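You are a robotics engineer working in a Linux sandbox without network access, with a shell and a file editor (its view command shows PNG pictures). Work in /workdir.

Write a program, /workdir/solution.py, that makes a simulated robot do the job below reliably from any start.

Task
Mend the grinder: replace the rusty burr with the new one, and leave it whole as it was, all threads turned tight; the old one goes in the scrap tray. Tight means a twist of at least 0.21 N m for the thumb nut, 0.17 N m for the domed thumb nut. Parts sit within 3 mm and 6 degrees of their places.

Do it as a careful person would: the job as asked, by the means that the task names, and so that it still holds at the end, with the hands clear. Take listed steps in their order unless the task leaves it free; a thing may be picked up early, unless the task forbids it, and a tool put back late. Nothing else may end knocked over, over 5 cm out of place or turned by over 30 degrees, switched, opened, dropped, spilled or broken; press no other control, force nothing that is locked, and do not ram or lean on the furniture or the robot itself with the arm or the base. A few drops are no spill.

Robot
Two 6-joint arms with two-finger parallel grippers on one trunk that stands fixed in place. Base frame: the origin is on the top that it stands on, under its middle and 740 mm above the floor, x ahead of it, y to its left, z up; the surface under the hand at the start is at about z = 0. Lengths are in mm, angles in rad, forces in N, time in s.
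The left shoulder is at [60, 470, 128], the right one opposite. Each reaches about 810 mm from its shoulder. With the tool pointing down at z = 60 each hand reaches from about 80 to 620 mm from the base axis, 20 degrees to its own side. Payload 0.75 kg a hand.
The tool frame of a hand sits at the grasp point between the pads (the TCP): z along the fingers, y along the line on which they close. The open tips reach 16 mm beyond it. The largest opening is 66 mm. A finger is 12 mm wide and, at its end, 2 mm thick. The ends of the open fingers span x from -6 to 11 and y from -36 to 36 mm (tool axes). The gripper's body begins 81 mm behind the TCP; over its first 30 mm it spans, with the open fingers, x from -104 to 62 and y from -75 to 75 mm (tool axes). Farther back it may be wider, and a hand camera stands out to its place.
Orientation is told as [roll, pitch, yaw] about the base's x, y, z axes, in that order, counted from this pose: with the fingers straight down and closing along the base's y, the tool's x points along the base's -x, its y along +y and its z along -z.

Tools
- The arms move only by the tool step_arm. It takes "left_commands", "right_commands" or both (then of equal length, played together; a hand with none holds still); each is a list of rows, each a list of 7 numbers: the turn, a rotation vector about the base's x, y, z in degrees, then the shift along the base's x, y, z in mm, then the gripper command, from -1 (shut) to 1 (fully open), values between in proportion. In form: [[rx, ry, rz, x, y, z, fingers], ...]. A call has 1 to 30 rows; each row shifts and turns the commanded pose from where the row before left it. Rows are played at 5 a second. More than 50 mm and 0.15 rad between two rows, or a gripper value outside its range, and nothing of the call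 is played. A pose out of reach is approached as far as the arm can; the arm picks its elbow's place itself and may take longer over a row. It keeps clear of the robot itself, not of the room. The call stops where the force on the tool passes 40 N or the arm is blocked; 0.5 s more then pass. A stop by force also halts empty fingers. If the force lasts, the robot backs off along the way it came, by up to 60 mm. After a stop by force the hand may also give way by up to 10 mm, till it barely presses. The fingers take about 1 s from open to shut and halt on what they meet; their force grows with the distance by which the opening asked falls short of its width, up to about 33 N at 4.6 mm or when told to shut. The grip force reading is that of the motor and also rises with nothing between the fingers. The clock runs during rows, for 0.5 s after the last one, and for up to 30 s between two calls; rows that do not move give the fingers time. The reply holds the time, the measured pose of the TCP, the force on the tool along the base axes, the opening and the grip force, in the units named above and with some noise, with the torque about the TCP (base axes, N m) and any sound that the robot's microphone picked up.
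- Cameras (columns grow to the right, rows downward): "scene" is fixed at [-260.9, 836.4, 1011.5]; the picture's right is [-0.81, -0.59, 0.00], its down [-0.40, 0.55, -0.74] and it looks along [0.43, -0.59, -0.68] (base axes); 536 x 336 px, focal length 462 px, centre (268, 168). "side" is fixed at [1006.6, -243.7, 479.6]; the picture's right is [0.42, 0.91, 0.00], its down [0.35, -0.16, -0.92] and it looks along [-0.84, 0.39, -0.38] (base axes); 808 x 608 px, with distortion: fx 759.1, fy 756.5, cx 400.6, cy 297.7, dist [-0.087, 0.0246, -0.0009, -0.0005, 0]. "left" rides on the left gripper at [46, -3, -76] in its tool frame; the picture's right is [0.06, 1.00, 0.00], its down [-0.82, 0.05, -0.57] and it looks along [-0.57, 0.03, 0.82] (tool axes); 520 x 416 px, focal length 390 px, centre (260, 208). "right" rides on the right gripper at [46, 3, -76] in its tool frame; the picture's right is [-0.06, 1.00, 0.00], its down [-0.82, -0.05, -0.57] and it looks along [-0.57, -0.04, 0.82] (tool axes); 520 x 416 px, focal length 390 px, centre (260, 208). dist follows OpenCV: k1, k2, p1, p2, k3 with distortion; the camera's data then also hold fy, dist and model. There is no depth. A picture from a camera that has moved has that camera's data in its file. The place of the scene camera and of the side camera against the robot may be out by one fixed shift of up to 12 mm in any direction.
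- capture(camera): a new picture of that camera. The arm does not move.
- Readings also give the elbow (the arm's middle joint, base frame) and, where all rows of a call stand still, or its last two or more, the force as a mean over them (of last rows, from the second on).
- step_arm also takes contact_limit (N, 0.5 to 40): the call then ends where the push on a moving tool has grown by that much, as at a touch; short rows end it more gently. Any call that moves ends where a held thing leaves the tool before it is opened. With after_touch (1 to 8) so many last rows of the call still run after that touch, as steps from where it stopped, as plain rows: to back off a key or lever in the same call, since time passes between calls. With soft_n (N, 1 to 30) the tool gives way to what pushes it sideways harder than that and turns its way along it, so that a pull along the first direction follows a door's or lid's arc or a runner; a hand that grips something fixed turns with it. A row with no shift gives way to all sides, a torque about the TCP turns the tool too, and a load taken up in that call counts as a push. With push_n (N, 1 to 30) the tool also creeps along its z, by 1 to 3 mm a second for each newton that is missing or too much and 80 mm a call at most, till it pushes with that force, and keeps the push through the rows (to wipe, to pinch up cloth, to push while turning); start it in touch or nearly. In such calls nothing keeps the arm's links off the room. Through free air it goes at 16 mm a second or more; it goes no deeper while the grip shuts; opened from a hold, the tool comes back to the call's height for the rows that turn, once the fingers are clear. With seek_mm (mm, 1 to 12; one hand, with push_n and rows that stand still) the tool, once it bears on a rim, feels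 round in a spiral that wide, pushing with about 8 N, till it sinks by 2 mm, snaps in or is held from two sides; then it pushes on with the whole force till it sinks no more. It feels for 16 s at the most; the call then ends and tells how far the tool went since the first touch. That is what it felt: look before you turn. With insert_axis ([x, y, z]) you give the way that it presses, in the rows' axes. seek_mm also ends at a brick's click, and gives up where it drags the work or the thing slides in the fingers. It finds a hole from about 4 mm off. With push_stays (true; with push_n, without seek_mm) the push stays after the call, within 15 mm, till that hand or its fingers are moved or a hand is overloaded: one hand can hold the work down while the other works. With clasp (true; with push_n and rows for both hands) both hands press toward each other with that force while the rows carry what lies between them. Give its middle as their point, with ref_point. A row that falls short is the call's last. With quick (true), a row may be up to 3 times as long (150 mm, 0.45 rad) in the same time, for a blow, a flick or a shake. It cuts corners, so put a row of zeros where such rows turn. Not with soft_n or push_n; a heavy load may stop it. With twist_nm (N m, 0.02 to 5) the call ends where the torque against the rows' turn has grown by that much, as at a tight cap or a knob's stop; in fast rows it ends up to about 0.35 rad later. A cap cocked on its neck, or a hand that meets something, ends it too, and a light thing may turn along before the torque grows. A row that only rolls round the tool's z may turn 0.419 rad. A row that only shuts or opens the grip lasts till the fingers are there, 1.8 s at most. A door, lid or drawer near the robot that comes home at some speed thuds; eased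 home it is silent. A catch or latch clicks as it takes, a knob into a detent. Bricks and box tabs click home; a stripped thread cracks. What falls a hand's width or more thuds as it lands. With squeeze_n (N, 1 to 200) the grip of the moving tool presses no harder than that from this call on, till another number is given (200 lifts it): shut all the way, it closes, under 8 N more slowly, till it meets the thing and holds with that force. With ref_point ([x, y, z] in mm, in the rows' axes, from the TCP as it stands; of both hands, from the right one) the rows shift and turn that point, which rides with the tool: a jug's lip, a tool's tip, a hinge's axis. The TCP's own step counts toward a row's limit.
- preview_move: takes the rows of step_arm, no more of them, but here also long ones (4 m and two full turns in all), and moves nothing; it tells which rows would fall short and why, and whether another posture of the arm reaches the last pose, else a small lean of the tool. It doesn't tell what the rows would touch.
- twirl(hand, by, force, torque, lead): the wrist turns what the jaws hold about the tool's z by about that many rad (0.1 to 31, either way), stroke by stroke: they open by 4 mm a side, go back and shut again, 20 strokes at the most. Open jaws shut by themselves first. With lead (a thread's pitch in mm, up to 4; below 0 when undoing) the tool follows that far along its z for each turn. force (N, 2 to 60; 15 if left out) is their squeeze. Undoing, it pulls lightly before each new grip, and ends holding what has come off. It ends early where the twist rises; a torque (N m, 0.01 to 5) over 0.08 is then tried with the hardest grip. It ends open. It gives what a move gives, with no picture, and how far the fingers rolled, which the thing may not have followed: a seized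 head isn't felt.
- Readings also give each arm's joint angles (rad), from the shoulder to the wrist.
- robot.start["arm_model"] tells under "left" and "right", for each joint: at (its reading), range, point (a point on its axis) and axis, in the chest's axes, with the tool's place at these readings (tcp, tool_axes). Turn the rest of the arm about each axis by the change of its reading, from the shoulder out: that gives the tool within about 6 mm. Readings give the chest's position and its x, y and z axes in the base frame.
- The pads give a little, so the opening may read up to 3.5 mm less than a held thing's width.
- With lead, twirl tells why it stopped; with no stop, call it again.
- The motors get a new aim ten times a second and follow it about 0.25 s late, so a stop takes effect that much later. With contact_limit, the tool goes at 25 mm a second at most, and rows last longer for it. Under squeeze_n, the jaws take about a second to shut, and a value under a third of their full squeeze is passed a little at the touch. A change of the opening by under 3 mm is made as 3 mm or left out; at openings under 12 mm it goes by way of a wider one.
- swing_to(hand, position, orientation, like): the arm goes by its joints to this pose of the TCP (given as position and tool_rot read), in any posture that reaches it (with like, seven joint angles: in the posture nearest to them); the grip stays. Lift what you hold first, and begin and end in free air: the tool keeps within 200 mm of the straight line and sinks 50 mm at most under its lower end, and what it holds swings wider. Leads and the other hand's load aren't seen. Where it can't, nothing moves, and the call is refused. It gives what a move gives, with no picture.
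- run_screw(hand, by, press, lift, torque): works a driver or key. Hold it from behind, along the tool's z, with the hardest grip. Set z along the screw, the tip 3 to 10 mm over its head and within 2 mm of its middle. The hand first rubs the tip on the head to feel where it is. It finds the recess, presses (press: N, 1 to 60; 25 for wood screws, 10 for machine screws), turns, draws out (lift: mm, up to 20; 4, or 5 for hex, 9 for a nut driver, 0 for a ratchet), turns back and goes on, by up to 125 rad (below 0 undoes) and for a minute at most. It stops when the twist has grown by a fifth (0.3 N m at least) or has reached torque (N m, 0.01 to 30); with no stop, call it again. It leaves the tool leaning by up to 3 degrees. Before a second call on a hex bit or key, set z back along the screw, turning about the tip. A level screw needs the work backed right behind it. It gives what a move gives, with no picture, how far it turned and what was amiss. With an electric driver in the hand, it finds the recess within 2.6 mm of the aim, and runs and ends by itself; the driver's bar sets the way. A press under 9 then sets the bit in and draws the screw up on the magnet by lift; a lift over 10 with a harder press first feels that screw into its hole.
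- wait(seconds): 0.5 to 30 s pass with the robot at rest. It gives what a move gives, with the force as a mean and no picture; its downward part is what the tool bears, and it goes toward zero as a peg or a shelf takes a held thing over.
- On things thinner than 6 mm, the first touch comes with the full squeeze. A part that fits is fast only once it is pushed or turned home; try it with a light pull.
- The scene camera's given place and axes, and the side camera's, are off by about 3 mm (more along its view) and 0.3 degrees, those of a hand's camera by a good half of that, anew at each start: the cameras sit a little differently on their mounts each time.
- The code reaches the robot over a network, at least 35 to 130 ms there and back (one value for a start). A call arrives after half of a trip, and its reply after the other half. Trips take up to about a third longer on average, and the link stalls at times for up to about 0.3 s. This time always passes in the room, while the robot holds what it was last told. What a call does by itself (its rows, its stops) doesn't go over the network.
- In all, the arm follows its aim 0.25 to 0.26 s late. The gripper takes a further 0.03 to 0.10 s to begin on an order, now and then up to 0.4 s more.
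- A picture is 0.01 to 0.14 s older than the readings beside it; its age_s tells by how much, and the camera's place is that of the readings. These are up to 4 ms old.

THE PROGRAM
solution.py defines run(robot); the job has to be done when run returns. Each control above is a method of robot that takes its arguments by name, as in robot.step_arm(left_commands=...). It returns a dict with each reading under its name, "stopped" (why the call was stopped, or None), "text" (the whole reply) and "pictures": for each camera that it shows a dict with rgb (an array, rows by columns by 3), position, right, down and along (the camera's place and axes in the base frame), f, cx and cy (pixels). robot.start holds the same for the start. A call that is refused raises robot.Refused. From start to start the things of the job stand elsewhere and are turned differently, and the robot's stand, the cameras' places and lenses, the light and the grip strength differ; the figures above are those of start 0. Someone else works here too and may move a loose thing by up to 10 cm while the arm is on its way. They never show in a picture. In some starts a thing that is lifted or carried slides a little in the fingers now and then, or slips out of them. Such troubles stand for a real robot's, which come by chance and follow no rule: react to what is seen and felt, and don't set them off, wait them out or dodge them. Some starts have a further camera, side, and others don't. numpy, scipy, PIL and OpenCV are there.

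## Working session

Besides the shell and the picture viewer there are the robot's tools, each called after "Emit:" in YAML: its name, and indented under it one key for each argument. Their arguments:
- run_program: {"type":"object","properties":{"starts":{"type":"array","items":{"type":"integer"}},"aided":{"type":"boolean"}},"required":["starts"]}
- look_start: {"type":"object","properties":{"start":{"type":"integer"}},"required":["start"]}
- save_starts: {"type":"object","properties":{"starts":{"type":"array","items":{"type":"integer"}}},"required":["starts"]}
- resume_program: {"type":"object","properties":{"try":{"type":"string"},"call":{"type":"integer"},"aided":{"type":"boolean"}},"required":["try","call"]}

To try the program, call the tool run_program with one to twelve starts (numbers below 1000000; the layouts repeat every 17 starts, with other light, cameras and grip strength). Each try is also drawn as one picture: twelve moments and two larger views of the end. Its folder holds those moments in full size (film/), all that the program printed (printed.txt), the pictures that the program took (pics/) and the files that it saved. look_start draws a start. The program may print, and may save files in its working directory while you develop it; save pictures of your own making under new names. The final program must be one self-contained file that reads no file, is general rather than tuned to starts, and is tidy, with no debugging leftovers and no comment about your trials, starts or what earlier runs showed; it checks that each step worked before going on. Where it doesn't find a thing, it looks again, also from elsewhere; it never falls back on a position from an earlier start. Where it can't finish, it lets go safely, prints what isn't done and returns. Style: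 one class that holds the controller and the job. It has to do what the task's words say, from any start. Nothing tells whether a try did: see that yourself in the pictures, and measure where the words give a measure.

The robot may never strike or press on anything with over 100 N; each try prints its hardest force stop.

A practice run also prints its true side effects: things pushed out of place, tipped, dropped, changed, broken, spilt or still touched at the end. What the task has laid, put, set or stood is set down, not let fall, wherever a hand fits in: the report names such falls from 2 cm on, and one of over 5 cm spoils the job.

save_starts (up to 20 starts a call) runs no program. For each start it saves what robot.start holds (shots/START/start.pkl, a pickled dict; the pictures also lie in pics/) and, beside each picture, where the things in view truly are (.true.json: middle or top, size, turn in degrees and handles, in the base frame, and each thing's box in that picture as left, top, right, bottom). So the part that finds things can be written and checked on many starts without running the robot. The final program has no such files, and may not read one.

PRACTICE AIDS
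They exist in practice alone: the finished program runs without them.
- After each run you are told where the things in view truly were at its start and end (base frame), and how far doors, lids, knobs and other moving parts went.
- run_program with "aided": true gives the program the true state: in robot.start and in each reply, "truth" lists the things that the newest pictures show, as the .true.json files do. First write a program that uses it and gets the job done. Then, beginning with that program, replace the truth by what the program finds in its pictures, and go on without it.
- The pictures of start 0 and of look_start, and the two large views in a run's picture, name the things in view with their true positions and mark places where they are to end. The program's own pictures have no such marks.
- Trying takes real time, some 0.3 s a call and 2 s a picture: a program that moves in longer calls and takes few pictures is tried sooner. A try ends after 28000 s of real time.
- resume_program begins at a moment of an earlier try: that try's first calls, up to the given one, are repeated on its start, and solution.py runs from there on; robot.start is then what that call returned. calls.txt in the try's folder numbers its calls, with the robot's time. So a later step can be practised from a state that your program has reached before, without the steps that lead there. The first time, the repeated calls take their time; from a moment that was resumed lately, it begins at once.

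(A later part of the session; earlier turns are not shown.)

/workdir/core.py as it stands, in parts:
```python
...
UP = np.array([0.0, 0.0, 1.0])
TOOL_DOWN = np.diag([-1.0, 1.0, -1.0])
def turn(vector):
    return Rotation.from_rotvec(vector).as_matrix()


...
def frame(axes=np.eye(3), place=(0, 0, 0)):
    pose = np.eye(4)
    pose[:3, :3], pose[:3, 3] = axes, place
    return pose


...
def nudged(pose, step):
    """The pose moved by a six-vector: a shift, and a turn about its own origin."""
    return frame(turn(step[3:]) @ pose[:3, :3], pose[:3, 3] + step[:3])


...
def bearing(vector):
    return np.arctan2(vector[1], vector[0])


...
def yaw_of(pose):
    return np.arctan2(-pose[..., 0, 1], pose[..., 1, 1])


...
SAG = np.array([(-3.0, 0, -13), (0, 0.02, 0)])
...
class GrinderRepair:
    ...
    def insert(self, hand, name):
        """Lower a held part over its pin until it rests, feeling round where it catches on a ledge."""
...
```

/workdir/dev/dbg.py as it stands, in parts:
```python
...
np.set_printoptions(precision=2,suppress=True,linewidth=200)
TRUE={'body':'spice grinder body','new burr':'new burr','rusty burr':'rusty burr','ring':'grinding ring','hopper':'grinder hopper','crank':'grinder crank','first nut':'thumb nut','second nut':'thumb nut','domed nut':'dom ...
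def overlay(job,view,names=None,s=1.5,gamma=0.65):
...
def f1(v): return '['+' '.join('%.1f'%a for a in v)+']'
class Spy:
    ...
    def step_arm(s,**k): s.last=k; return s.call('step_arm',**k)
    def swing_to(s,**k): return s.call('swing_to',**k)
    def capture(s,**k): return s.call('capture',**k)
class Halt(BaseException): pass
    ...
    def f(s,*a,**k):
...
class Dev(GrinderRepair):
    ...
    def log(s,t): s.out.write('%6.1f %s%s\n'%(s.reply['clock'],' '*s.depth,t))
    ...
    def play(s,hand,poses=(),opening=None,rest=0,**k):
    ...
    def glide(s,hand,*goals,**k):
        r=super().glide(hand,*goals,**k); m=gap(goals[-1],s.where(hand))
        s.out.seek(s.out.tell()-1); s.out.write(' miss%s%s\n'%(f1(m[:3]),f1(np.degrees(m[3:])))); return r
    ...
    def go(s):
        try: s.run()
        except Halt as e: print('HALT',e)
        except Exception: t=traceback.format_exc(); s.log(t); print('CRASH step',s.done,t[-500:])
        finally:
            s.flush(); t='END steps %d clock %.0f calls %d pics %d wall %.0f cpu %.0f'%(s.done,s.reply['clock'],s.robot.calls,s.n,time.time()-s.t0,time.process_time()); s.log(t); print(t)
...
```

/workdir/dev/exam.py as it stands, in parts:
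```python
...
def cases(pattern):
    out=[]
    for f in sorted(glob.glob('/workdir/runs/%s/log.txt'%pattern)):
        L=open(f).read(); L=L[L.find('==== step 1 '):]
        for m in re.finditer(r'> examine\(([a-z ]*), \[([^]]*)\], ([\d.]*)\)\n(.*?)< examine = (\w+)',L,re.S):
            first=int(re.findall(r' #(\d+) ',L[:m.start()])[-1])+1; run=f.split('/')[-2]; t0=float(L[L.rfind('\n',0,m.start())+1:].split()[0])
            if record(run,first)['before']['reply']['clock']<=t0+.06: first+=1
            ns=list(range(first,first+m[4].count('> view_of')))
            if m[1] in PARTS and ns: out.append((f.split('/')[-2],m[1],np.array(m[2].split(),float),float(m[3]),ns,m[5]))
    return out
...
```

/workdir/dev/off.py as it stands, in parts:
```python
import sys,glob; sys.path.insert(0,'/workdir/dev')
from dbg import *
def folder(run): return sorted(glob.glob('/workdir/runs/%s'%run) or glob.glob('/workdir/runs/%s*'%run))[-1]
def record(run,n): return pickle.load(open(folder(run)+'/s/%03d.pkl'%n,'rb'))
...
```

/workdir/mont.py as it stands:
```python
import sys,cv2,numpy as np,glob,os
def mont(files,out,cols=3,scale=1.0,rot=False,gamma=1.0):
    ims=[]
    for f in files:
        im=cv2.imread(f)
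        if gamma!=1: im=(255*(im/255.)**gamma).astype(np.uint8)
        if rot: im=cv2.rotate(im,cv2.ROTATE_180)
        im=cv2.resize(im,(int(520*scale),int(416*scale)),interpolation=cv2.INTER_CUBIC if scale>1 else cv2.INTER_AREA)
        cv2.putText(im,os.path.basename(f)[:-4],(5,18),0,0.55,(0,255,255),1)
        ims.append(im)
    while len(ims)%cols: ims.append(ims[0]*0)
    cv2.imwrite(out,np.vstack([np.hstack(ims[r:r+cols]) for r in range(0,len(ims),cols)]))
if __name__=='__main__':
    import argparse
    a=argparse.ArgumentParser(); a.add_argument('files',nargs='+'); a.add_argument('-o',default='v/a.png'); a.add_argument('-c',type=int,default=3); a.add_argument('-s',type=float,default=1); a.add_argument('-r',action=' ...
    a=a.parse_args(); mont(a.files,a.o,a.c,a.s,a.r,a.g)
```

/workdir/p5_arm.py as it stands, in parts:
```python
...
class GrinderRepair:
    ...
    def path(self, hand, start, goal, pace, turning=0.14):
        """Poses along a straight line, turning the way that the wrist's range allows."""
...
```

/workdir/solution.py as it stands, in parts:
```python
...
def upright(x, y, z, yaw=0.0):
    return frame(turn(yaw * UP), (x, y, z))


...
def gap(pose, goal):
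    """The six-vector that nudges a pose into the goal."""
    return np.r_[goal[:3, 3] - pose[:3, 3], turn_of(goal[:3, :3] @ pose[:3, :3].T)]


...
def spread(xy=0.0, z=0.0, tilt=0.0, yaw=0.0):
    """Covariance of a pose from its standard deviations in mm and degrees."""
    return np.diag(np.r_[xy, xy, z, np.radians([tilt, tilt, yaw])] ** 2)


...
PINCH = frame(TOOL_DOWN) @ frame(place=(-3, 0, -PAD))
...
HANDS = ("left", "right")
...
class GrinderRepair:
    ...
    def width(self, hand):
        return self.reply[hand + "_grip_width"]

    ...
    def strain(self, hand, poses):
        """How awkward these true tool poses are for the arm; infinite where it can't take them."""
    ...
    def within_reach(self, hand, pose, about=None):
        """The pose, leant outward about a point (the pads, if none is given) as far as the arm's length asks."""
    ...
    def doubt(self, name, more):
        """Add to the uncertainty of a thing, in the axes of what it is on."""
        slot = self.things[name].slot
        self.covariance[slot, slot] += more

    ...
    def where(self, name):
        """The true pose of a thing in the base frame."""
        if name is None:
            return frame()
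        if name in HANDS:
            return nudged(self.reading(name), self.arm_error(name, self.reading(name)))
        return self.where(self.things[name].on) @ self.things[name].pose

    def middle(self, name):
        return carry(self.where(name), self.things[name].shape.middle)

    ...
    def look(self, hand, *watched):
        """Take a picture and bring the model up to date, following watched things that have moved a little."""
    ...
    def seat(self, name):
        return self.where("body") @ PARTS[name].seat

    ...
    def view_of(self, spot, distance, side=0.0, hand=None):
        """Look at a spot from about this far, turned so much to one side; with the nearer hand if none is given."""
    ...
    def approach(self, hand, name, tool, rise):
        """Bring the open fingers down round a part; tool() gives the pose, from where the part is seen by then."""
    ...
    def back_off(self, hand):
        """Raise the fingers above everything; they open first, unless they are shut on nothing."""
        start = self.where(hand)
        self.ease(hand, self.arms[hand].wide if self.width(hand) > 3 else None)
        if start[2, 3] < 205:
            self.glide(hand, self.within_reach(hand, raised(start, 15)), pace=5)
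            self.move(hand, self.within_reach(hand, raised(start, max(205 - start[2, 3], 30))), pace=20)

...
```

View /workdir/v/a.png

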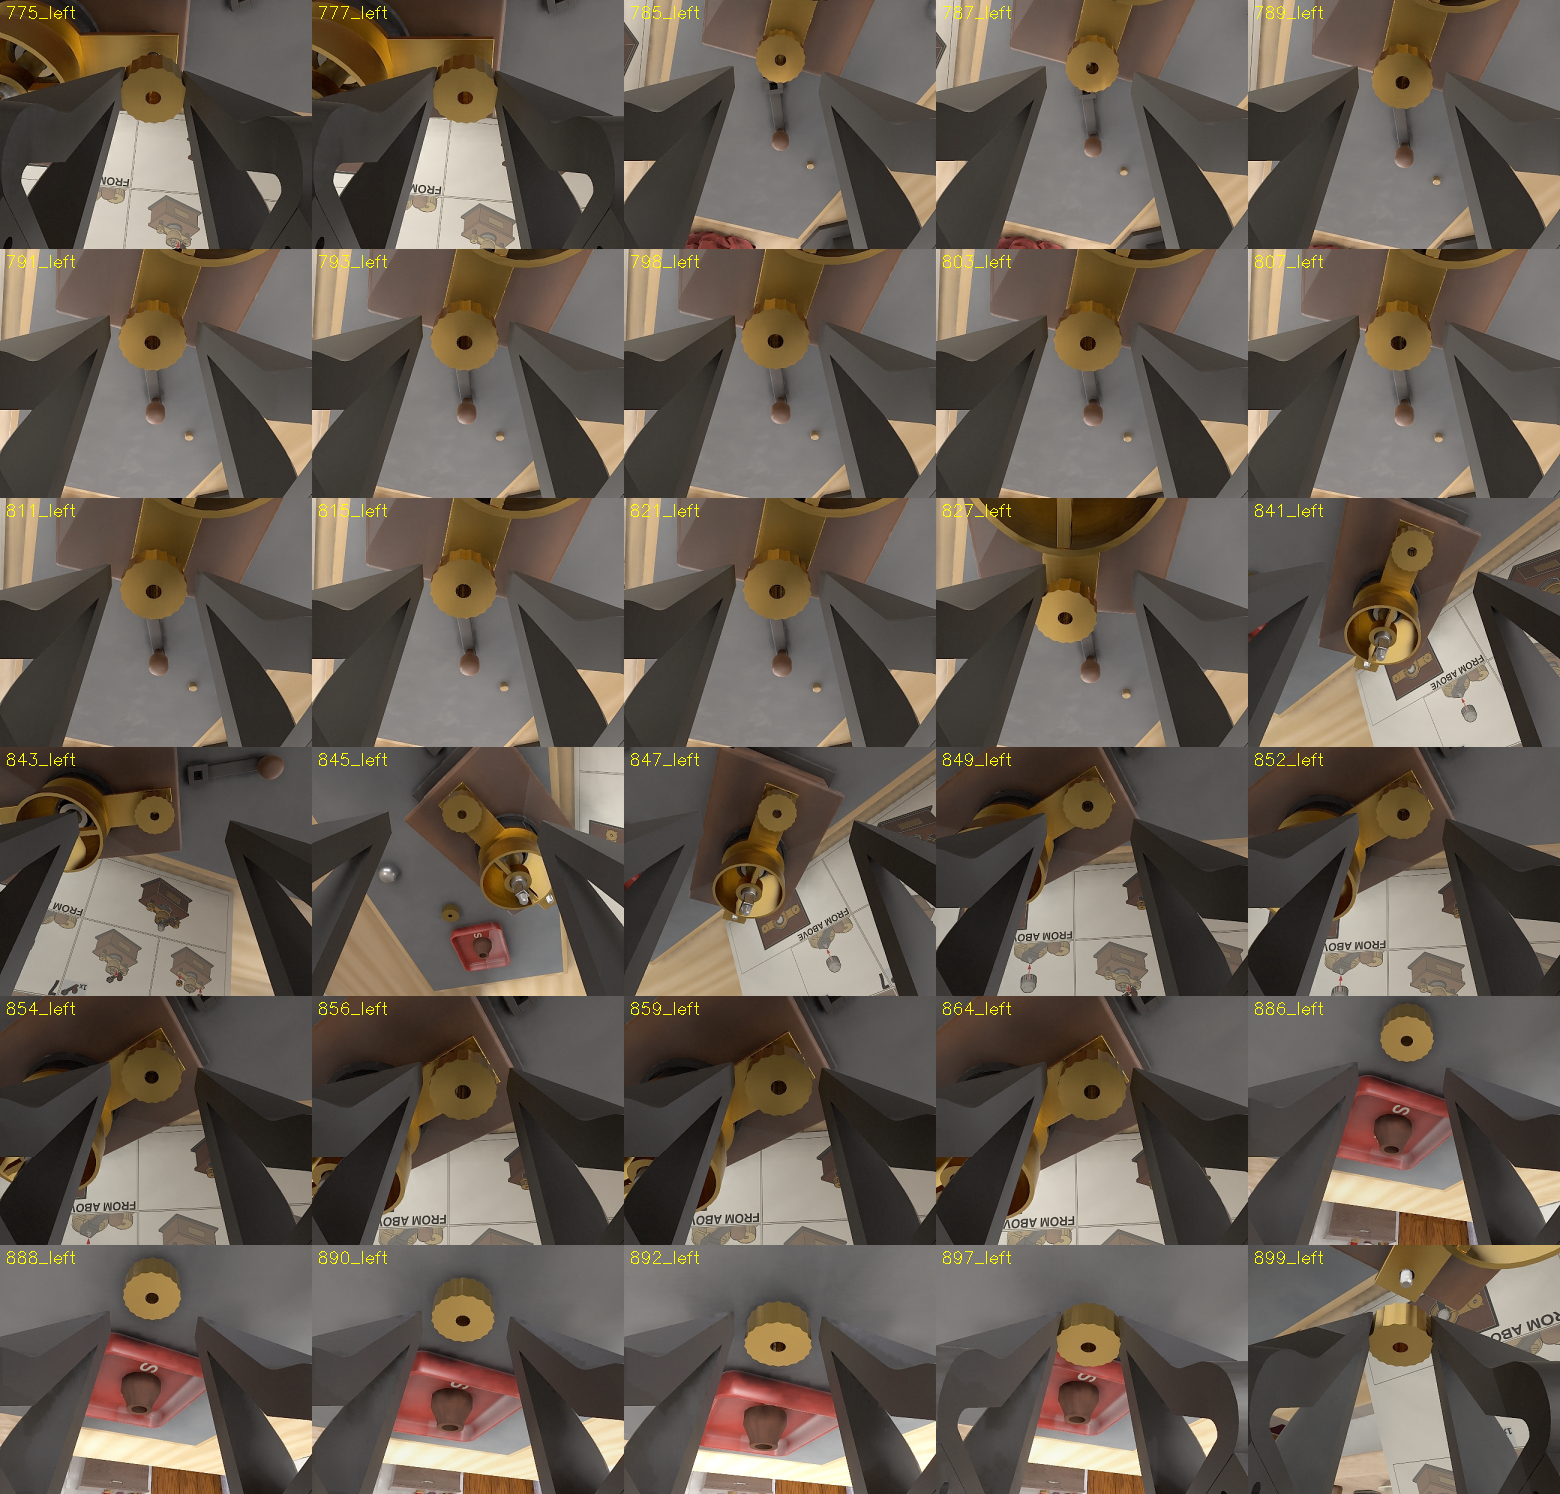

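```bash
cd /workdir; cat > /tmp/t10.py <<'E'
import sys,re; sys.path.insert(0,'/workdir/dev')
from off import *
for run in sys.argv[1:]:
    L=open(folder(run)+'/log.txt').read(); i=L.find('put on the crank')
    if i<0: continue
    k=L.find('put on the domed'); t=L.find('> tighten',k)
    ns=[int(n) for n in re.findall(r' #(\d+) ',L[i:])]; nk=[int(n) for n in re.findall(r' #(\d+) ',L[k:])][:1]; nt=[int(n) for n in re.findall(r' #(\d+) ',L[t:])][:1]
    s=''; last=None
    for n in ns:
        r=record(run,n); T={t['name']:t for t in r['truth'] or ()}
        if 'grinder crank' in T and 'spice grinder body' in T and T['grinder crank']['centre'][2]<174 and T['grinder crank']['centre'][2]>160:
            d=(T['grinder crank']['yaw']-T['spice grinder body']['yaw']+180)%360-180
            on,pose,_=r['after']['things']['crank']
            x='%.1f(e%.1f t%.0f)'%(d,np.degrees(yaw_of(pose)),T['grinder crank'].get('tilt',0))
            s+=('| ' if [n]==nk else 'T ' if [n]==nt else '')+(x+' ' if d!=last or [n]==nt or n==ns[-1] else '')
            last=d
    print(run,s)
print(T['grinder crank'])
E
python3 /tmp/t10.py $(ls -d runs/019_start* runs/018_start* | xargs -n1 basename) 2>&1 | cut -c1-330
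```

```text
018_start10 2.0(e89.2 t2) 0.0(e1.0 t6) | -1.0(e0.3 t5) -2.0(e0.2 t2) T -3.0(e0.2 t0) -3.0(e-1.6 t0) 
018_start2 2.0(e88.9 t4) 0.0(e1.5 t6) | -2.0(e0.5 t2) T -2.0(e0.5 t0) -2.0(e-1.9 t0) 
018_start4 1.0(e89.0 t2) 0.0(e1.4 t6) | -1.0(e1.0 t6) 0.0(e1.0 t6) -4.0(e0.9 t2) -5.0(e0.9 t0) T -5.0(e0.9 t0) -5.0(e-3.5 t0) 
018_start5 1.0(e88.4 t3) 0.0(e1.7 t6) | -1.0(e0.8 t6) 0.0(e0.8 t6) -3.0(e0.7 t2) -4.0(e0.7 t0) T -4.0(e0.7 t0) -4.0(e-2.7 t0) 
018_start6 
019_start0 1.0(e89.2 t0) 2.0(e2.7 t0) 0.0(e1.5 t6) | -3.0(e0.2 t2) T -3.0(e0.2 t0) -3.0(e-1.9 t0) 
019_start1 2.0(e89.7 t1) 1.0(e2.4 t1) 0.0(e1.3 t6) | -1.0(e0.7 t5) -2.0(e0.6 t3) -3.0(e0.6 t0) T -3.0(e0.6 t0) -3.0(e-1.9 t0) 
019_start12 1.0(e89.6 t3) 0.0(e1.7 t6) | -4.0(e1.0 t2) T -5.0(e1.0 t0) -5.0(e-4.3 t0) 
019_start15 2.0(e89.7 t2) 0.0(e0.7 t6) | -1.0(e-0.1 t5) -3.0(e-0.1 t2) T -3.0(e-0.1 t0) -3.0(e-2.1 t0) 
019_start16 0.0(e88.7 t3) | -4.0(e0.5 t2) T -4.0(e0.5 t0) -4.0(e-3.7 t0) 
019_start3 1.0(e88.9 t0) 2.0(e2.7 t1) 0.0(e1.5 t6) | -3.0(e0.8 t2) T -4.0(e0.8 t0) -4.0(e-3.3 t0) 
019_start7 2.0(e89.0 t1) 1.0(e2.3 t1) 0.0(e1.1 t6) | -3.0(e0.5 t2) -5.0(e0.5 t0) T -5.0(e0.5 t0) -4.0(e-3.3 t0) -4.0(e-3.6 t0) 
019_start8 1.0(e89.0 t2) 2.0(e2.5 t2) 0.0(e1.2 t6) | -3.0(e0.5 t2) T -4.0(e0.5 t0) -4.0(e-2.6 t0) 
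{'name': 'grinder crank', 'centre': [278.0, 49.0, 172.0], 'size': [22.0, 92.0, 36.0], 'yaw': -90.0, 'tilt': 0, 'foot_top_z': [154.0, 190.0]}
```

```bash
cd /workdir; sed -n 95,169p p2_shapes.py; sed -n 28,107p p1_geom.py
```

```text
        distance = np.minimum(distance, (off - half).max(1))
    return distance


def surface(solids, step=6.0):
    """Points spread over the solids' surfaces."""
    clouds = [np.zeros((0, 3))]
    for kind, centre, half in solids:
        grid = np.stack(np.meshgrid(*[np.linspace(-1, 1, int(2 * h / step) + 2) for h in half]), -1).reshape(-1, 3)
        grid = grid[np.abs(grid).max(1) > 0.999]
        if kind == "drum":
            grid[:, :2] = unit(grid[:, :2]) * np.abs(grid[:, :2]).max(1, keepdims=True)
        clouds.append(centre + grid * half)
    return np.concatenate(clouds)


def make_shape(edges=(), solids=(), period=0.0, rests=(frame(),), proof=0.55, holds=(), **grip):
    """Edges to see a thing by, solids that it fills, the turn that leaves it the same, how it can lie,
    the share of its edges that has to show before it counts as found, and where to pinch it if not in the middle."""
    cloud = surface(solids)
    middle = (cloud.min(0) + cloud.max(0)) / 2 if solids else np.zeros(3)
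    return Record(edges=edges, solids=solids, cloud=cloud, middle=middle, period=period, rests=rests, proof=proof,
                  size=np.linalg.norm(cloud - middle, axis=1).max(initial=0), holds=holds or [middle], **grip)


def finger_edges(opening):
    """The straight outlines of both fingers, in the tool's frame."""
    edges = []
    for side in (-1, 1):
        def spot(x, out, z):
            return x, side * (opening / 2 + out), z
        edges += [line(spot(-1.9, 0.2, 17.1), spot(-17.1, 4.45, -25), (-1, 0, 0)),
                  line(spot(7.0, 0.2, 17.1), spot(-1.9, 0.2, 17.1), (0, -side, 0)),
                  line(spot(8.2, 1.6, 17.1), spot(13.5, 13.9, -10), (1, 0, 0))]
    return edges


def beside_fingers(points):
    """How far points, in the tool's frame, lie outside the space that the closing fingers sweep.

    The fingers are taken as stouter than they are, the more so the farther from their tips.
    """
    x, up = points[:, 0], FINGER_TIP - points[:, 2]
    return np.max([x - 8.2 - 0.25 * up, -1.9 - 0.4 * up - x, -up, up - 100], 0)


def distance_to_hand(points, least, most):
    """How far points, in the tool's frame, lie outside the hand at openings from least to most."""
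    y, up = np.abs(points[:, 1]), FINGER_TIP - points[:, 2]
    fingers = np.max([y - most / 2 - 2 - 0.46 * up, least / 2 - y, beside_fingers(points)], 0)
    return np.minimum(fingers, distance_to(PALM, points))


def span(shape, grip):
    """How wide a thing is between the pads in this grip, and how far they open to get round it."""
    points = carry(inverse(grip), shape.cloud)
    width = 2 * np.abs(points[beside_fingers(points) < 1, 1]).max(initial=0)
    return width, min(width + GAPE, FULL_OPENING)


def resting(shape, attitude):
    """A thing in this attitude on level ground, with its middle over the origin."""
    lying = frame(attitude[:3, :3])
    return frame(place=-carry(lying, shape.middle) * (1, 1, 0) - (carry(lying, shape.cloud)[:, 2].min() - 0.3) * UP) @ lying


FULL_OPENING = 66.0
GAPE = 10.5
FINGER_TIP = 17.0
PAD = 12.5
# The tool's pose, fingers down, with the middle of its pads at the origin.
PINCH = frame(TOOL_DOWN) @ frame(place=(-3, 0, -PAD))
PALM = [block(30, 80, -118, -76), block(36, 40, -235, -76), block(42, 28, -145, -90, x=-67), block(22, 28, -110, -61, x=44)]
PALM_POINTS = surface(PALM, 200)



def frame(axes=np.eye(3), place=(0, 0, 0)):
    pose = np.eye(4)
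    pose[:3, :3], pose[:3, 3] = axes, place
    return pose


def upright(x, y, z, yaw=0.0):
    return frame(turn(yaw * UP), (x, y, z))


def inverse(pose):
    return frame(pose[:3, :3].T, -pose[:3, :3].T @ pose[:3, 3])


def carry(pose, points):
    return np.asarray(points, float) @ pose[:3, :3].T + pose[:3, 3]


def raised(poses, by):
    poses = np.array(poses)
    poses[..., 2, 3] += by
    return poses


def pitched(angle):
    return frame(turn((0, angle, 0)))


def swung(pose, vector, about):
    """The pose turned by a rotation vector about a point."""
    return frame(turn(vector), about - turn(vector) @ about) @ pose


def nudged(pose, step):
    """The pose moved by a six-vector: a shift, and a turn about its own origin."""
    return frame(turn(step[3:]) @ pose[:3, :3], pose[:3, 3] + step[:3])


def gap(pose, goal):
    """The six-vector that nudges a pose into the goal."""
    return np.r_[goal[:3, 3] - pose[:3, 3], turn_of(goal[:3, :3] @ pose[:3, :3].T)]


def unit(vectors):
    vectors = np.asarray(vectors, float)
    return vectors / np.maximum(np.linalg.norm(vectors, axis=-1, keepdims=True), 1e-9)


def wrap(angle, period=2 * np.pi):
    return (angle + period / 2) % period - period / 2


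def bearing(vector):
    return np.arctan2(vector[1], vector[0])


def heading(angle):
    return np.array([np.cos(angle), np.sin(angle), 0.0])


def yaw_of(pose):
    return np.arctan2(-pose[..., 0, 1], pose[..., 1, 1])


def tilt_of(pose):
    return np.arccos(np.clip(pose[2, 2], -1, 1))


def apart(a, b):
    """Level distance between places."""
    return np.linalg.norm(np.asarray(a)[..., :2] - np.asarray(b)[..., :2], axis=-1)


def spread(xy=0.0, z=0.0, tilt=0.0, yaw=0.0):
    """Covariance of a pose from its standard deviations in mm and degrees."""
    return np.diag(np.r_[xy, xy, z, np.radians([tilt, tilt, yaw])] ** 2)
```

```bash
cd /workdir; cat > dev/driver_crank.py <<'E'
import sys; sys.path.insert(0,'/workdir/dev')
from dbg import *
KNOB=(0,-70,25)
class X(Dev):
    def tell(s,t):
        T={t['name']:t for t in s.robot.truth}; b=T['spice grinder body']['yaw'] if 'spice grinder body' in T else np.nan
        g=lambda n: T[n]['yaw']-b if n in T else np.nan
        print(t,'body',b,'crank',g('grinder crank'),'dome',g('domed thumb nut'),'est %.1f'%np.degrees(yaw_of(s.things['crank'].pose)),'F',f1(s.reply[s.hand+'_force']))
    def swing(s,angles):
        def tool(hand,spin,angle): return s.within_reach(hand,s.seat('crank')@upright(0,0,0,angle)@upright(*KNOB,spin)@PINCH)
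        hand,spin=min(product(HANDS,(np.pi/2,-np.pi/2)),key=lambda c:s.strain(c[0],tool(*c,0))); s.hand=hand
        s.approach(hand,'crank',lambda:tool(hand,spin,yaw_of(s.things['crank'].pose)),20); s.tell('at')
        s.play(hand,opening=0,rest=1,squeeze_n=12); print('w',s.width(hand))
        for a in angles:
            s.glide(hand,tool(hand,spin,np.radians(a))); s.doubt('crank',spread(0.3,0.1,0.3,3)); s.doubt('body',spread(1,0,0,1)); s.look(hand)
            s.tell('to %d miss %s'%(a,f1(gap(s.where(hand),tool(hand,spin,np.radians(a)))[:3])))
        s.back_off(hand); s.doubt('crank',spread(0.3,0.1,0.3,3)); s.view_of(s.middle('crank'),200); s.tell('after')
    def steps(s): return [('find',s.survey),('swing',s.swing,(-3,-6,-9,-12,-15,-9,0,3,6,9,12,15,6,0))]
def run(robot): X(robot).go()
E
cp dev/driver_crank.py solution.py
```

```text
(no output)
```

Emit:
run_program:
  starts: [36,43]
  aided: true

```text
start 36: the program ran to its end; ended at 222 s after 95 calls; force stops 0; side effects: none; picture: runs/023_start36/film.png
truly, at the start (base frame, mm): spice grinder body middle [343.0, 104.0, 92.0], turned -133.0 degrees; new burr middle [280.0, 281.0, 25.0], turned -171.0 degrees; grinding ring middle [343.0, 104.0, 100.0], turned -133.0 degrees; grinder hopper middle [343.0, 104.0, 130.0], turned -133.0 degrees; grinder crank middle [317.0, 128.0, 172.0], turned -133.0 degrees; thumb nut middle [387.0, 151.0, 122.0], turned -133.0 degrees; thumb nut middle [299.0, 57.0, 122.0], turned -133.0 degrees; domed thumb nut middle [343.0, 104.0, 176.0], turned -133.0 degrees; rusty burr middle [343.0, 104.0, 103.0], turned -133.0 degrees; sumac scrap top [313.0, -191.0, 16.0], turned -92.0 degrees; scrap tray middle [313.0, -191.0, 22.0],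 turned -92.0 degrees; grey work board middle [321.0, 59.0, 10.0], turned -92.0 degrees; leaflet middle [605.0, 45.0, 133.0], turned -90.0 degrees; red t-shirt middle [361.0, 558.0, 38.0], its own corners (two of the hem, then the upper outer ends) [[361.0, 484.0, 1.0], [347.0, 557.0, 1.0], [454.0, 611.0, 1.0], [276.0, 508.0, 1.0]], the middle of its top edge [370.0, 637.0, 7.0], 19% lying open
truly, at the end (base frame, mm): spice grinder body middle [343.0, 104.0, 92.0], turned -133.0 degrees; new burr middle [280.0, 281.0, 25.0], turned -171.0 degrees; grinding ring middle [343.0, 104.0, 100.0], turned -133.0 degrees; grinder hopper middle [343.0, 104.0, 130.0], turned -133.0 degrees; grinder crank middle [316.0, 126.0, 172.0], turned -129.0 degrees; thumb nut middle [387.0, 150.0, 122.0], turned -133.0 degrees; thumb nut middle [299.0, 57.0, 122.0], turned -133.0 degrees; domed thumb nut middle [343.0, 104.0, 176.0], turned -128.0 degrees; rusty burr middle [343.0, 104.0, 103.0], turned -133.0 degrees; sumac scrap top [313.0, -191.0, 16.0], turned -92.0 degrees; red t-shirt middle [361.0, 558.0, 38.0], its own corners (two of the hem, then the upper outer ends) [[361.0, 484.0, 1.0], [347.0, 557.0, 1.0], [454.0, 611.0, 1.0], [276.0, 508.0, 1.0]], the middle of its top edge [370.0, 637.0, 7.0], 19% lying open; scrap tray middle [313.0, -191.0, 22.0], turned -92.0 degrees
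at body -133.0 crank 0.0 dome 0.0 est 0.0 F [-1.7 2.6 -3.9]
w 20.8
to -3 miss [2.5 2.1 0.9] body -133.0 crank -1.0 dome 0.0 est -0.4 F [0.9 -6.3 1.1]
to -6 miss [3.9 3.6 0.9] body -133.0 crank -2.0 dome -1.0 est -1.6 F [2.2 -6.7 2.4]
to -9 miss [5.4 5.1 0.7] body -133.0 crank -3.0 dome -2.0 est -3.0 F [-1.9 -3.8 0.0]
to -12 miss [6.3 5.2 0.5] body -133.0 crank -6.0 dome -4.0 est -5.3 F [0.8 -7.6 0.4]
to -15 miss [7.0 5.4 0.8] body -133.0 crank -8.0 dome -6.0 est -7.6 F [-0.6 -6.5 1.9]
to -9 miss [1.2 0.9 0.6] body -133.0 crank -8.0 dome -6.0 est -7.8 F [3.6 -6.6 2.5]
to 0 miss [-3.9 -4.6 0.1] body -133.0 crank -6.0 dome -4.0 est -5.2 F [-1.2 8.1 -0.3]
to 3 miss [-4.0 -5.1 0.0] body -133.0 crank -3.0 dome -1.0 est -2.4 F [-2.2 8.1 -0.2]
to 6 miss [-4.1 -5.7 0.5] body -133.0 crank 0.0 dome 1.0 est 0.1 F [1.3 4.5 1.5]
to 9 miss [-3.6 -5.7 0.1] body -133.0 crank 3.0 dome 4.0 est 3.3 F [-3.0 10.3 0.5]
to 12 miss [-2.9 -5.2 0.4] body -133.0 crank 6.0 dome 7.0 est 7.0 F [0.6 5.3 1.7]
to 15 miss [-3.0 -6.0 -0.0] body -133.0 crank 9.0 dome 9.0 est 9.4 F [-2.5 11.0 0.3]
to 6 miss [1.3 2.3 0.0] body -133.0 crank 8.0 dome 8.0 est 8.1 F [-2.3 3.3 -0.7]
to 0 miss [3.2 4.4 0.3] body -133.0 crank 4.0 dome 5.0 est 4.6 F [3.9 -9.8 6.4]
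after body -133.0 crank 4.0 dome 5.0 est 4.4 F [5.9 -6.0 5.8]
The grinder is mended.
END steps 4 clock 222 calls 95 pics 41 wall 353 cpu 41

start 43: the program ran to its end; ended at 226 s after 92 calls; force stops 0; side effects: none; picture: runs/023_start43/film.png
truly, at the start (base frame, mm): spice grinder body middle [298.0, 31.0, 92.0], turned -51.0 degrees; new burr middle [196.0, 327.0, 25.0], turned 6.0 degrees; grinding ring middle [298.0, 31.0, 100.0], turned -51.0 degrees; grinder hopper middle [298.0, 31.0, 130.0], turned -51.0 degrees; grinder crank middle [271.0, 9.0, 172.0], turned -51.0 degrees; thumb nut middle [258.0, 80.0, 122.0], turned -51.0 degrees; thumb nut middle [339.0, -19.0, 122.0], turned -51.0 degrees; domed thumb nut middle [298.0, 31.0, 176.0], turned -50.0 degrees; rusty burr middle [298.0, 31.0, 103.0], turned -51.0 degrees; sumac scrap top [335.0, -170.0, 16.0], turned -90.0 degrees; scrap tray middle [335.0, -170.0, 22.0], turned -90.0 degrees; grey work board middle [335.0, 80.0, 10.0], turned -90.0 degrees; leaflet middle [607.0, 105.0, 133.0], turned -90.0 degrees
truly, at the end (base frame, mm): spice grinder body middle [297.0, 31.0, 92.0], turned -52.0 degrees; new burr middle [196.0, 327.0, 25.0], turned 6.0 degrees; grinding ring middle [297.0, 31.0, 100.0], turned -52.0 degrees; grinder hopper middle [297.0, 31.0, 130.0], turned -52.0 degrees; grinder crank middle [271.0, 7.0, 172.0], turned -47.0 degrees; thumb nut middle [257.0, 82.0, 122.0], turned -52.0 degrees; thumb nut middle [336.0, -19.0, 122.0], turned -52.0 degrees; domed thumb nut middle [297.0, 31.0, 176.0], turned -46.0 degrees; rusty burr middle [297.0, 31.0, 103.0], turned -52.0 degrees; sumac scrap top [335.0, -170.0, 16.0], turned -90.0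 degrees; red t-shirt middle [361.0, 608.0, 38.0], its own corners (two of the hem, then the upper outer ends) [[361.0, 534.0, 1.0], [347.0, 607.0, 1.0], [454.0, 661.0, 1.0], [276.0, 558.0, 1.0]], the middle of its top edge [370.0, 687.0, 7.0], 19% lying open; scrap tray middle [335.0, -170.0, 22.0], turned -90.0 degrees
at body -51.0 crank 0.0 dome 1.0 est -0.1 F [-2.3 -3.0 -3.9]
w 20.9
to -3 miss [-2.0 2.4 -0.9] body -51.0 crank 0.0 dome 1.0 est -0.3 F [3.3 5.5 4.6]
to -6 miss [-3.3 4.6 -1.5] body -51.0 crank -1.0 dome 0.0 est -1.2 F [-4.6 -17.0 -1.7]
to -9 miss [-3.9 5.1 -1.2] body -51.0 crank -4.0 dome -2.0 est -3.5 F [4.7 5.2 10.5]
to -12 miss [-4.2 5.5 -1.6] body -51.0 crank -7.0 dome -4.0 est -6.1 F [4.5 4.0 8.5]
to -15 miss [-4.3 5.8 -1.8] body -52.0 crank -9.0 dome -5.0 est -8.9 F [-2.8 -12.8 -3.3]
to -9 miss [-1.6 -0.2 -1.6] body -52.0 crank -9.0 dome -5.0 est -8.5 F [0.7 -1.1 -2.5]
to 0 miss [2.2 -3.7 -1.2] body -52.0 crank -4.0 dome 0.0 est -3.6 F [3.7 11.8 3.2]
to 3 miss [2.8 -3.3 -1.4] body -52.0 crank -1.0 dome 3.0 est -0.6 F [-0.8 1.8 -3.0]
to 6 miss [3.9 -3.8 -1.5] body -52.0 crank 1.0 dome 4.0 est 1.5 F [-4.1 -4.2 -7.1]
to 9 miss [4.3 -3.9 -1.1] body -52.0 crank 4.0 dome 6.0 est 4.3 F [-1.1 2.7 1.2]
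to 12 miss [5.4 -4.7 -1.2] body -52.0 crank 6.0 dome 8.0 est 6.2 F [2.3 13.1 4.2]
to 15 miss [6.0 -4.7 -1.0] body -52.0 crank 9.0 dome 9.0 est 8.8 F [0.8 8.5 1.6]
to 6 miss [-0.9 2.5 -3.0] body -52.0 crank 8.0 dome 9.0 est 8.3 F [-5.5 -12.3 -6.5]
to 0 miss [-3.2 4.5 -3.9] body -52.0 crank 5.0 dome 6.0 est 5.0 F [-2.7 -12.1 -2.5]
after body -52.0 crank 5.0 dome 6.0 est 4.7 F [3.1 0.3 2.2]
The grinder is mended.
END steps 4 clock 226 calls 92 pics 40 wall 354 cpu 37
```

```bash
cd /workdir; R=runs/022_start45; awk '$2>1540' $R/calls.txt | awk '{printf "%s:%s:%s ", $1,$2,substr($4,1,2)} END{print ""}' | cut -c1-2600; python3 - <<'E'
import glob,os
R='/workdir/runs/022_start45'
caps=[int(l.split()[0]) for l in open(R+'/calls.txt') if 'capture' in l]
pics=sorted([p for p in glob.glob(R+'/pics/*.png') if not os.path.basename(p).startswith('000')],key=lambda p:int(os.path.basename(p).split('_')[0]))
print(len(caps),len(pics)); print([(c,os.path.basename(p)[:-4]) for c,p in zip(caps,pics)][-52:-10])
E
```

```text
797:1544.6:st 798:1544.7:ca 799:1551.1:st 800:1551.2:ca 801:1561.1:st 802:1561.2:ca 803:1569.9:st 804:1570.0:ca 805:1573.5:st 806:1573.6:ca 807:1576.1:st 808:1576.2:ca 809:1578.8:st 810:1578.9:ca 811:1581.5:st 812:1581.6:ca 813:1583.9:st 814:1586.1:st 815:1588.3:st 816:1589.3:st 817:1592.4:st 818:1592.5:ca 819:1599.2:st 820:1599.3:ca 821:1602.0:st 822:1602.1:ca 823:1604.6:st 824:1604.7:ca 825:1607.3:st 826:1607.4:ca 827:1609.9:st 828:1610.0:ca 829:1612.5:st 830:1612.6:ca 831:1615.3:st 832:1615.4:ca 833:1618.3:st 834:1618.4:ca 835:1620.9:st 836:1621.0:ca 837:1623.8:st 838:1623.8:ca 839:1626.4:st 840:1626.5:ca 841:1627.6:st 842:1628.6:st 843:1631.2:st 844:1631.3:ca 845:1634.4:st 846:1634.5:ca 847:1640.5:st 848:1640.7:ca 849:1643.2:st 850:1643.3:ca 851:1646.1:st 852:1646.2:ca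 853:1648.8:st 854:1648.9:ca 855:1651.2:st 856:1653.5:st 857:1655.8:st 858:1658.0:st 859:1660.2:st 860:1661.2:st 861:1664.2:st 862:1664.3:ca 863:1671.8:st 864:1675.6:st 865:1675.7:ca 866:1678.6:st 867:1678.7:ca 868:1681.3:st 869:1681.4:ca 870:1683.9:st 871:1684.0:ca 872:1686.4:st 873:1686.5:ca 874:1689.0:st 875:1689.1:ca 876:1690.6:st 877:1691.4:sw 878:1694.0:st 879:1694.1:ca 880:1701.6:st 881:1703.6:st 882:1703.7:ca 883:1706.7:st 884:1709.1:st 885:1711.5:st 886:1712.3:st 887:1713.4:st 888:1716.0:st 889:1716.1:ca 890:1718.8:st 891:1718.9:ca 892:1719.8:st 893:1720.6:st 894:1723.5:st 895:1727.5:st 896:1731.0:st 897:1731.1:ca 898:1733.8:st 899:1733.9:ca 900:1736.4:st 901:1736.5:ca 902:1739.1:st 903:1739.2:ca 904:1741.6:st 905:1743.8:st 906:1744.8:st 907:1748.0:st 908:1748.1:ca 909:1755.5:st 910:1758.5:st 911:1758.6:ca 912:1761.3:st 913:1761.4:ca 914:1764.0:st 915:1764.1:ca 916:1766.5:st 917:1766.6:ca 918:1769.0:st 919:1769.1:ca 920:1771.8:st 921:1774.0:st 922:1780.7:st 923:1786.5:st 924:1788.7:st 925:1790.9:st 926:1795.1:st 927:1795.2:ca 928:1797.6:st 929:1799.8:st 930:1801.2:st 931:1805.9:st 932:1809.7:st 933:1809.8:ca 934:1811.2:st 935:1815.8:st 936:1819.6:st 937:1819.7:ca 938:1822.2:st 939:1824.4:st 940:1825.8:st 941:1830.4:st 942:1834.2:st 943:1834.3:ca 944:1835.7:st 945:1840.3:st 946:1844.2:st 947:1844.3:ca 948:1846.9:st 949:1849.2:st 950:1850.6:st 951:1857.2:st 952:1859.4:st 953:1863.4:st 954:1863.5:ca 955:1865.9:st 956:1868.1:st 957:1870.5:st 958:1871.7:st 959:1878.4:st 960:1880.0:st 961:1880.8:sw 962:1884.2:st 963:1884.3:ca 964:1886.8:st 965:1889.0:st 966:1890.0:st 967:1891.0:st 968:1892.0:st 969:1893.0:st 970:1893.8:st 971:1894.6:st 972:1895.6:st 973:1898.2:st 974:1901.2:st 975:1907.9:st 976:1908.7:st 977:1908.8:ca 978:1915.0:st 979:1915.1:ca 980:1921.1:st 981:1925.9:st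 982:1926.0
300 300
[(808, '867_left'), (810, '869_left'), (812, '871_left'), (818, '877_left'), (820, '879_left'), (822, '881_left'), (824, '883_left'), (826, '885_left'), (828, '887_left'), (830, '889_left'), (832, '891_left'), (834, '894_left'), (836, '896_left'), (838, '898_left'), (840, '900_left'), (844, '904_left'), (846, '906_left'), (848, '908_left'), (850, '910_left'), (852, '912_left'), (854, '914_left'), (862, '922_left'), (865, '925_left'), (867, '927_left'), (869, '929_left'), (871, '931_left'), (873, '933_left'), (875, '935_left'), (879, '939_left'), (882, '943_left'), (889, '950_left'), (891, '952_left'), (897, '958_left'), (899, '960_left'), (901, '962_left'), (903, '964_left'), (908, '969_left'), (911, '972_left'), (913, '974_left'), (915, '976_left'), (917, '978_left'), (919, '980_left')]
```

```bash
cd /workdir; P=runs/022_start45/pics; python3 mont.py -c 4 -s 0.75 -g 0.7 $(for n in 914 922 925 927 929 931 933 935 939 943 950 952; do echo $P/${n}_left.png; done); for n in 925 927 929 931 933 935 939; do cut -c1-40 $P/${n}_left.json; echo; done
```

```text
{"position": [267.1, -23.5, 287.9], "rig

{"position": [265.1, -14.9, 280.3], "rig

{"position": [265.9, -16.3, 272.8], "rig

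{"position": [265.1, -17.0, 271.9], "rig

{"position": [264.9, -18.1, 272.5], "rig

{"position": [266.7, -18.3, 269.2], "rig

{"position": [265.9, -18.2, 276.6], "rig
```

View /workdir/v/a.png

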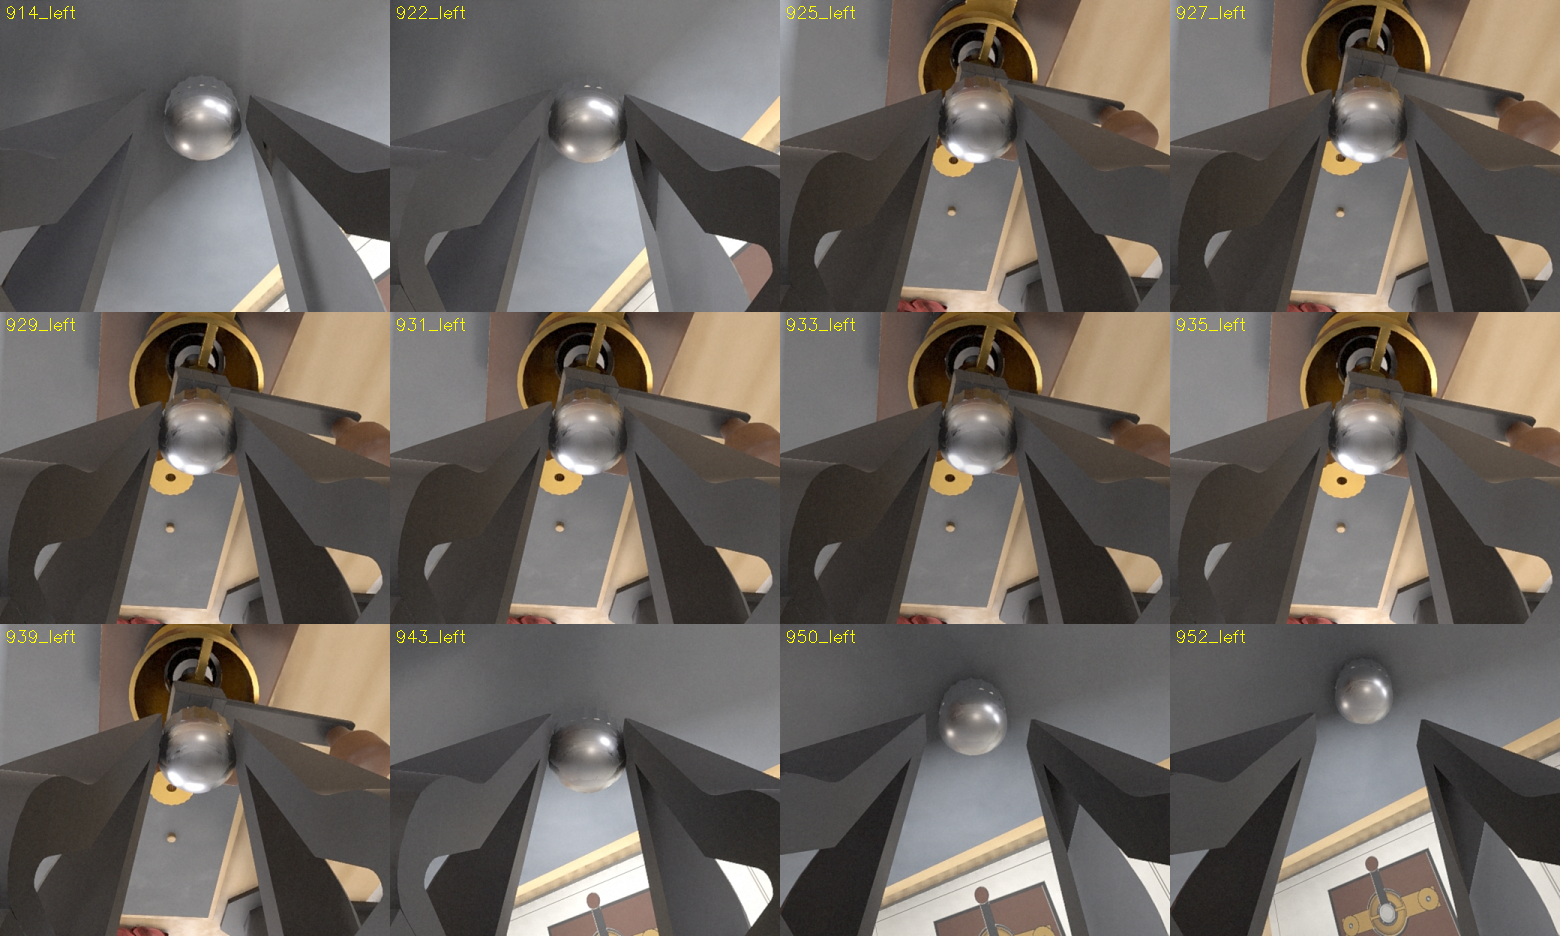

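```bash
cd /workdir; cat > solution.py <<'E'
import numpy as np
def show(t,r):
    print('---',t); print('\n'.join(l[:260] for l in r['text'].split('\n') if not l.startswith(('right','chest'))))
    for x in r.get('truth') or ():
        if x['name'] in('spice grinder body','thumb nut'): print(x['name'],x['centre'],x['yaw'],x.get('tilt'))
def run(robot):
    show('start',robot.start)
    r=robot.capture(camera='left'); show('cap',r)
E
```

```text
(no output)
```

Emit:
resume_program:
  try: "022_start2024"
  call: 765
  aided: true

```text
start 2024: the program ran to its end; ended at 1381 s after 1 calls; force stops 0; side effects: sumac nut is still touched; picture: runs/024_start2024/film.png
truly, at the start (base frame, mm): spice grinder body middle [397.0, 36.0, 92.0], turned -82.0 degrees; new burr middle [211.0, 161.0, 25.0], turned 47.0 degrees; grinding ring middle [397.0, 36.0, 100.0], turned -82.0 degrees; grinder hopper middle [397.0, 36.0, 130.0], turned -82.0 degrees; grinder crank middle [362.0, 31.0, 172.0], turned -82.0 degrees; thumb nut middle [389.0, 99.0, 122.0], turned -82.0 degrees; thumb nut middle [405.0, -28.0, 122.0], turned -82.0 degrees; domed thumb nut middle [397.0, 36.0, 176.0], turned -82.0 degrees; rusty burr middle [397.0, 36.0, 103.0], turned -82.0 degrees; sumac scrap top [335.0, -170.0, 16.0], turned -90.0 degrees; scrap tray middle [335.0, -170.0, 22.0], turned -90.0 degrees; grey work board middle [335.0, 80.0, 10.0], turned -90.0 degrees; leaflet middle [605.0, 95.0, 133.0], turned -90.0 degrees
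truly, at the end (base frame, mm): spice grinder body middle [395.0, 37.0, 92.0], turned -83.0 degrees; new burr middle [395.0, 37.0, 103.0], turned 56.0 degrees; grinding ring middle [395.0, 37.0, 100.0], turned -67.0 degrees; grinder hopper middle [395.0, 37.0, 130.0], turned -82.0 degrees; grinder crank middle [349.0, 198.0, 30.0], turned -150.0 degrees; thumb nut middle [387.0, 101.0, 122.0], turned -69.0 degrees; thumb nut middle [308.0, -70.0, 21.0], turned -12.0 degrees; domed thumb nut middle [246.0, 28.0, 23.0], turned -145.0 degrees; rusty burr middle [337.0, -166.0, 29.0], turned -89.0 degrees; sumac scrap top [335.0, -170.0, 16.0], turned -90.0 degrees; grey work board middle [335.0, 80.0, 10.0], turned -90.0 degrees; leaflet middle [605.0, 95.0, 133.0], turned -90.0 degrees; scrap tray middle [335.0, -170.0, 22.0], turned -90.0 degrees
--- start
clock: 1380.5
left_position: [389.0, 99.4, 138.2]
left_tool_rot: [0.04, 0.042, -1.598]
left_force: [5.1, -5.4, 3.9]
left_wrist_torque: [0.17, 0.26, -0.28]
left_grip_width: 25.3
left_gripper_force: 18.8
left_joint angles: [0.867, 0.506, 0.0, 1.145, -0.059, 1.496, -0.728]
left_elbow: [188.1, 318.8, 362.1]
left joints allow a turn about the tool's z of: [2.269, -3.665]
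stopped in row 27 (left hand): the torque grew by the amount asked; the commanded pose is now the measured one
spice grinder body [395.0, 37.0, 92.0] -83.0 0
thumb nut [387.0, 101.0, 122.0] -69.0 0
thumb nut [308.0, -70.0, 21.0] -12.0 0
--- cap
taken
spice grinder body [395.0, 37.0, 92.0] -83.0 0
thumb nut [387.0, 101.0, 122.0] -69.0 0
thumb nut [308.0, -70.0, 21.0] -12.0 0
```

```bash
cd /workdir; cat > solution.py <<'E'
import sys; sys.path.insert(0,'/workdir')
from core import *
def show(t,r,robot):
    print('---',t,' '.join(l[5:] for l in r['text'].split('\n') if l.startswith(('left_pos','left_tool','left_force','left_wrist','left_grip_w','left_joint'))),r['stopped'])
    for x in robot.capture(camera='left').get('truth') or ():
        if x['name'] in('spice grinder body',): print('   ',x['name'],x['centre'],x['yaw'],x.get('tilt'))
def run(robot):
    r=robot.start; now=frame(Rotation.from_euler('xyz',r['left_tool_rot']).as_matrix()@TOOL_DOWN,r['left_position'])
    az=bearing(now[:2,3]-(60,470)); aim=nudged(now,-(SAG@turn(az*UP).T).ravel())
    r=robot.swing_to(hand='left',position=aim[:3,3].tolist(),orientation=Rotation.from_matrix(aim[:3,:3]@TOOL_DOWN).as_euler('xyz').tolist(),like=list(r['left_joint angles']))
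    show('swing',r,robot)
    g=2*36.8/66-1; by=3.4; n=9
    P=[aim]+[aim@upright(0,0,0,-by*i/n) for i in range(n+1)]
    rows=[[*np.degrees(s[3:]).tolist(),*s[:3].tolist(),g] for s in [gap(a,b) for a,b in zip(P,P[1:])]]
    show('roll',robot.step_arm(left_commands=rows),robot)
E
cat runs/022_start2024/pics/821_left.json; echo; cat runs/022_start2024/pics/827_left.json
```

```text
{"position": [403.2, 54.3, 213.1], "right": [-0.9236, -0.3798, -0.054], "down": [-0.3345, 0.7284, 0.598], "along": [-0.1877, 0.5703, -0.7997], "f": 390.1, "cx": 260.0, "cy": 208.0, "age_s": 0.054}
{"position": [397.7, 50.3, 213.5], "right": [-0.9272, -0.3704, -0.0572], "down": [-0.3327, 0.7435, 0.5801], "along": [-0.1723, 0.5569, -0.8125], "f": 390.1, "cx": 260.0, "cy": 208.0, "age_s": 0.054}
```

Emit:
resume_program:
  try: "022_start2024"
  call: 765
  aided: true

```text
start 2024: the program ran to its end; ended at 1384 s after 4 calls; force stops 0; side effects: none; picture: runs/025_start2024/film.png
truly, at the start (base frame, mm): spice grinder body middle [397.0, 36.0, 92.0], turned -82.0 degrees; new burr middle [211.0, 161.0, 25.0], turned 47.0 degrees; grinding ring middle [397.0, 36.0, 100.0], turned -82.0 degrees; grinder hopper middle [397.0, 36.0, 130.0], turned -82.0 degrees; grinder crank middle [362.0, 31.0, 172.0], turned -82.0 degrees; thumb nut middle [389.0, 99.0, 122.0], turned -82.0 degrees; thumb nut middle [405.0, -28.0, 122.0], turned -82.0 degrees; domed thumb nut middle [397.0, 36.0, 176.0], turned -82.0 degrees; rusty burr middle [397.0, 36.0, 103.0], turned -82.0 degrees; sumac scrap top [335.0, -170.0, 16.0], turned -90.0 degrees; scrap tray middle [335.0, -170.0, 22.0], turned -90.0 degrees; grey work board middle [335.0, 80.0, 10.0], turned -90.0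 degrees; leaflet middle [605.0, 95.0, 133.0], turned -90.0 degrees
truly, at the end (base frame, mm): spice grinder body middle [395.0, 37.0, 92.0], turned -83.0 degrees; grinding ring middle [395.0, 37.0, 100.0], turned -67.0 degrees; grinder hopper middle [395.0, 37.0, 130.0], turned -82.0 degrees; grinder crank middle [349.0, 198.0, 30.0], turned -150.0 degrees; thumb nut middle [387.0, 101.0, 122.0], turned -69.0 degrees; thumb nut middle [308.0, -70.0, 21.0], turned -12.0 degrees; domed thumb nut middle [246.0, 28.0, 23.0], turned -145.0 degrees; rusty burr middle [337.0, -166.0, 29.0], turned -89.0 degrees; sumac scrap top [335.0, -170.0, 16.0], turned -90.0 degrees; grey work board middle [335.0, 80.0, 10.0], turned -90.0 degrees; leaflet middle [605.0, 95.0, 133.0], turned -90.0 degrees; scrap tray middle [335.0, -170.0, 22.0], turned -90.0 degrees
--- swing position: [389.1, 99.3, 138.3] tool_rot: [0.035, 0.049, -1.595] force: [-10.9, 12.7, -3.4] wrist_torque: [-0.25, -0.37, -0.01] grip_width: 25.3 joint angles: [0.867, 0.513, 0.0, 1.133, -0.059, 1.508, -0.726] None
    spice grinder body [395.0, 37.0, 92.0] -83.0 0
--- roll position: [390.9, 97.3, 142.9] tool_rot: [-0.051, -0.03, 1.791] force: [2.6, -1.8, 1.7] wrist_torque: [0.15, 0.08, 0.0] grip_width: 37.2 joint angles: [0.867, 0.513, 0.0, 1.117, -0.058, 1.513, 2.66] None
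    spice grinder body [395.0, 37.0, 92.0] -83.0 0
```

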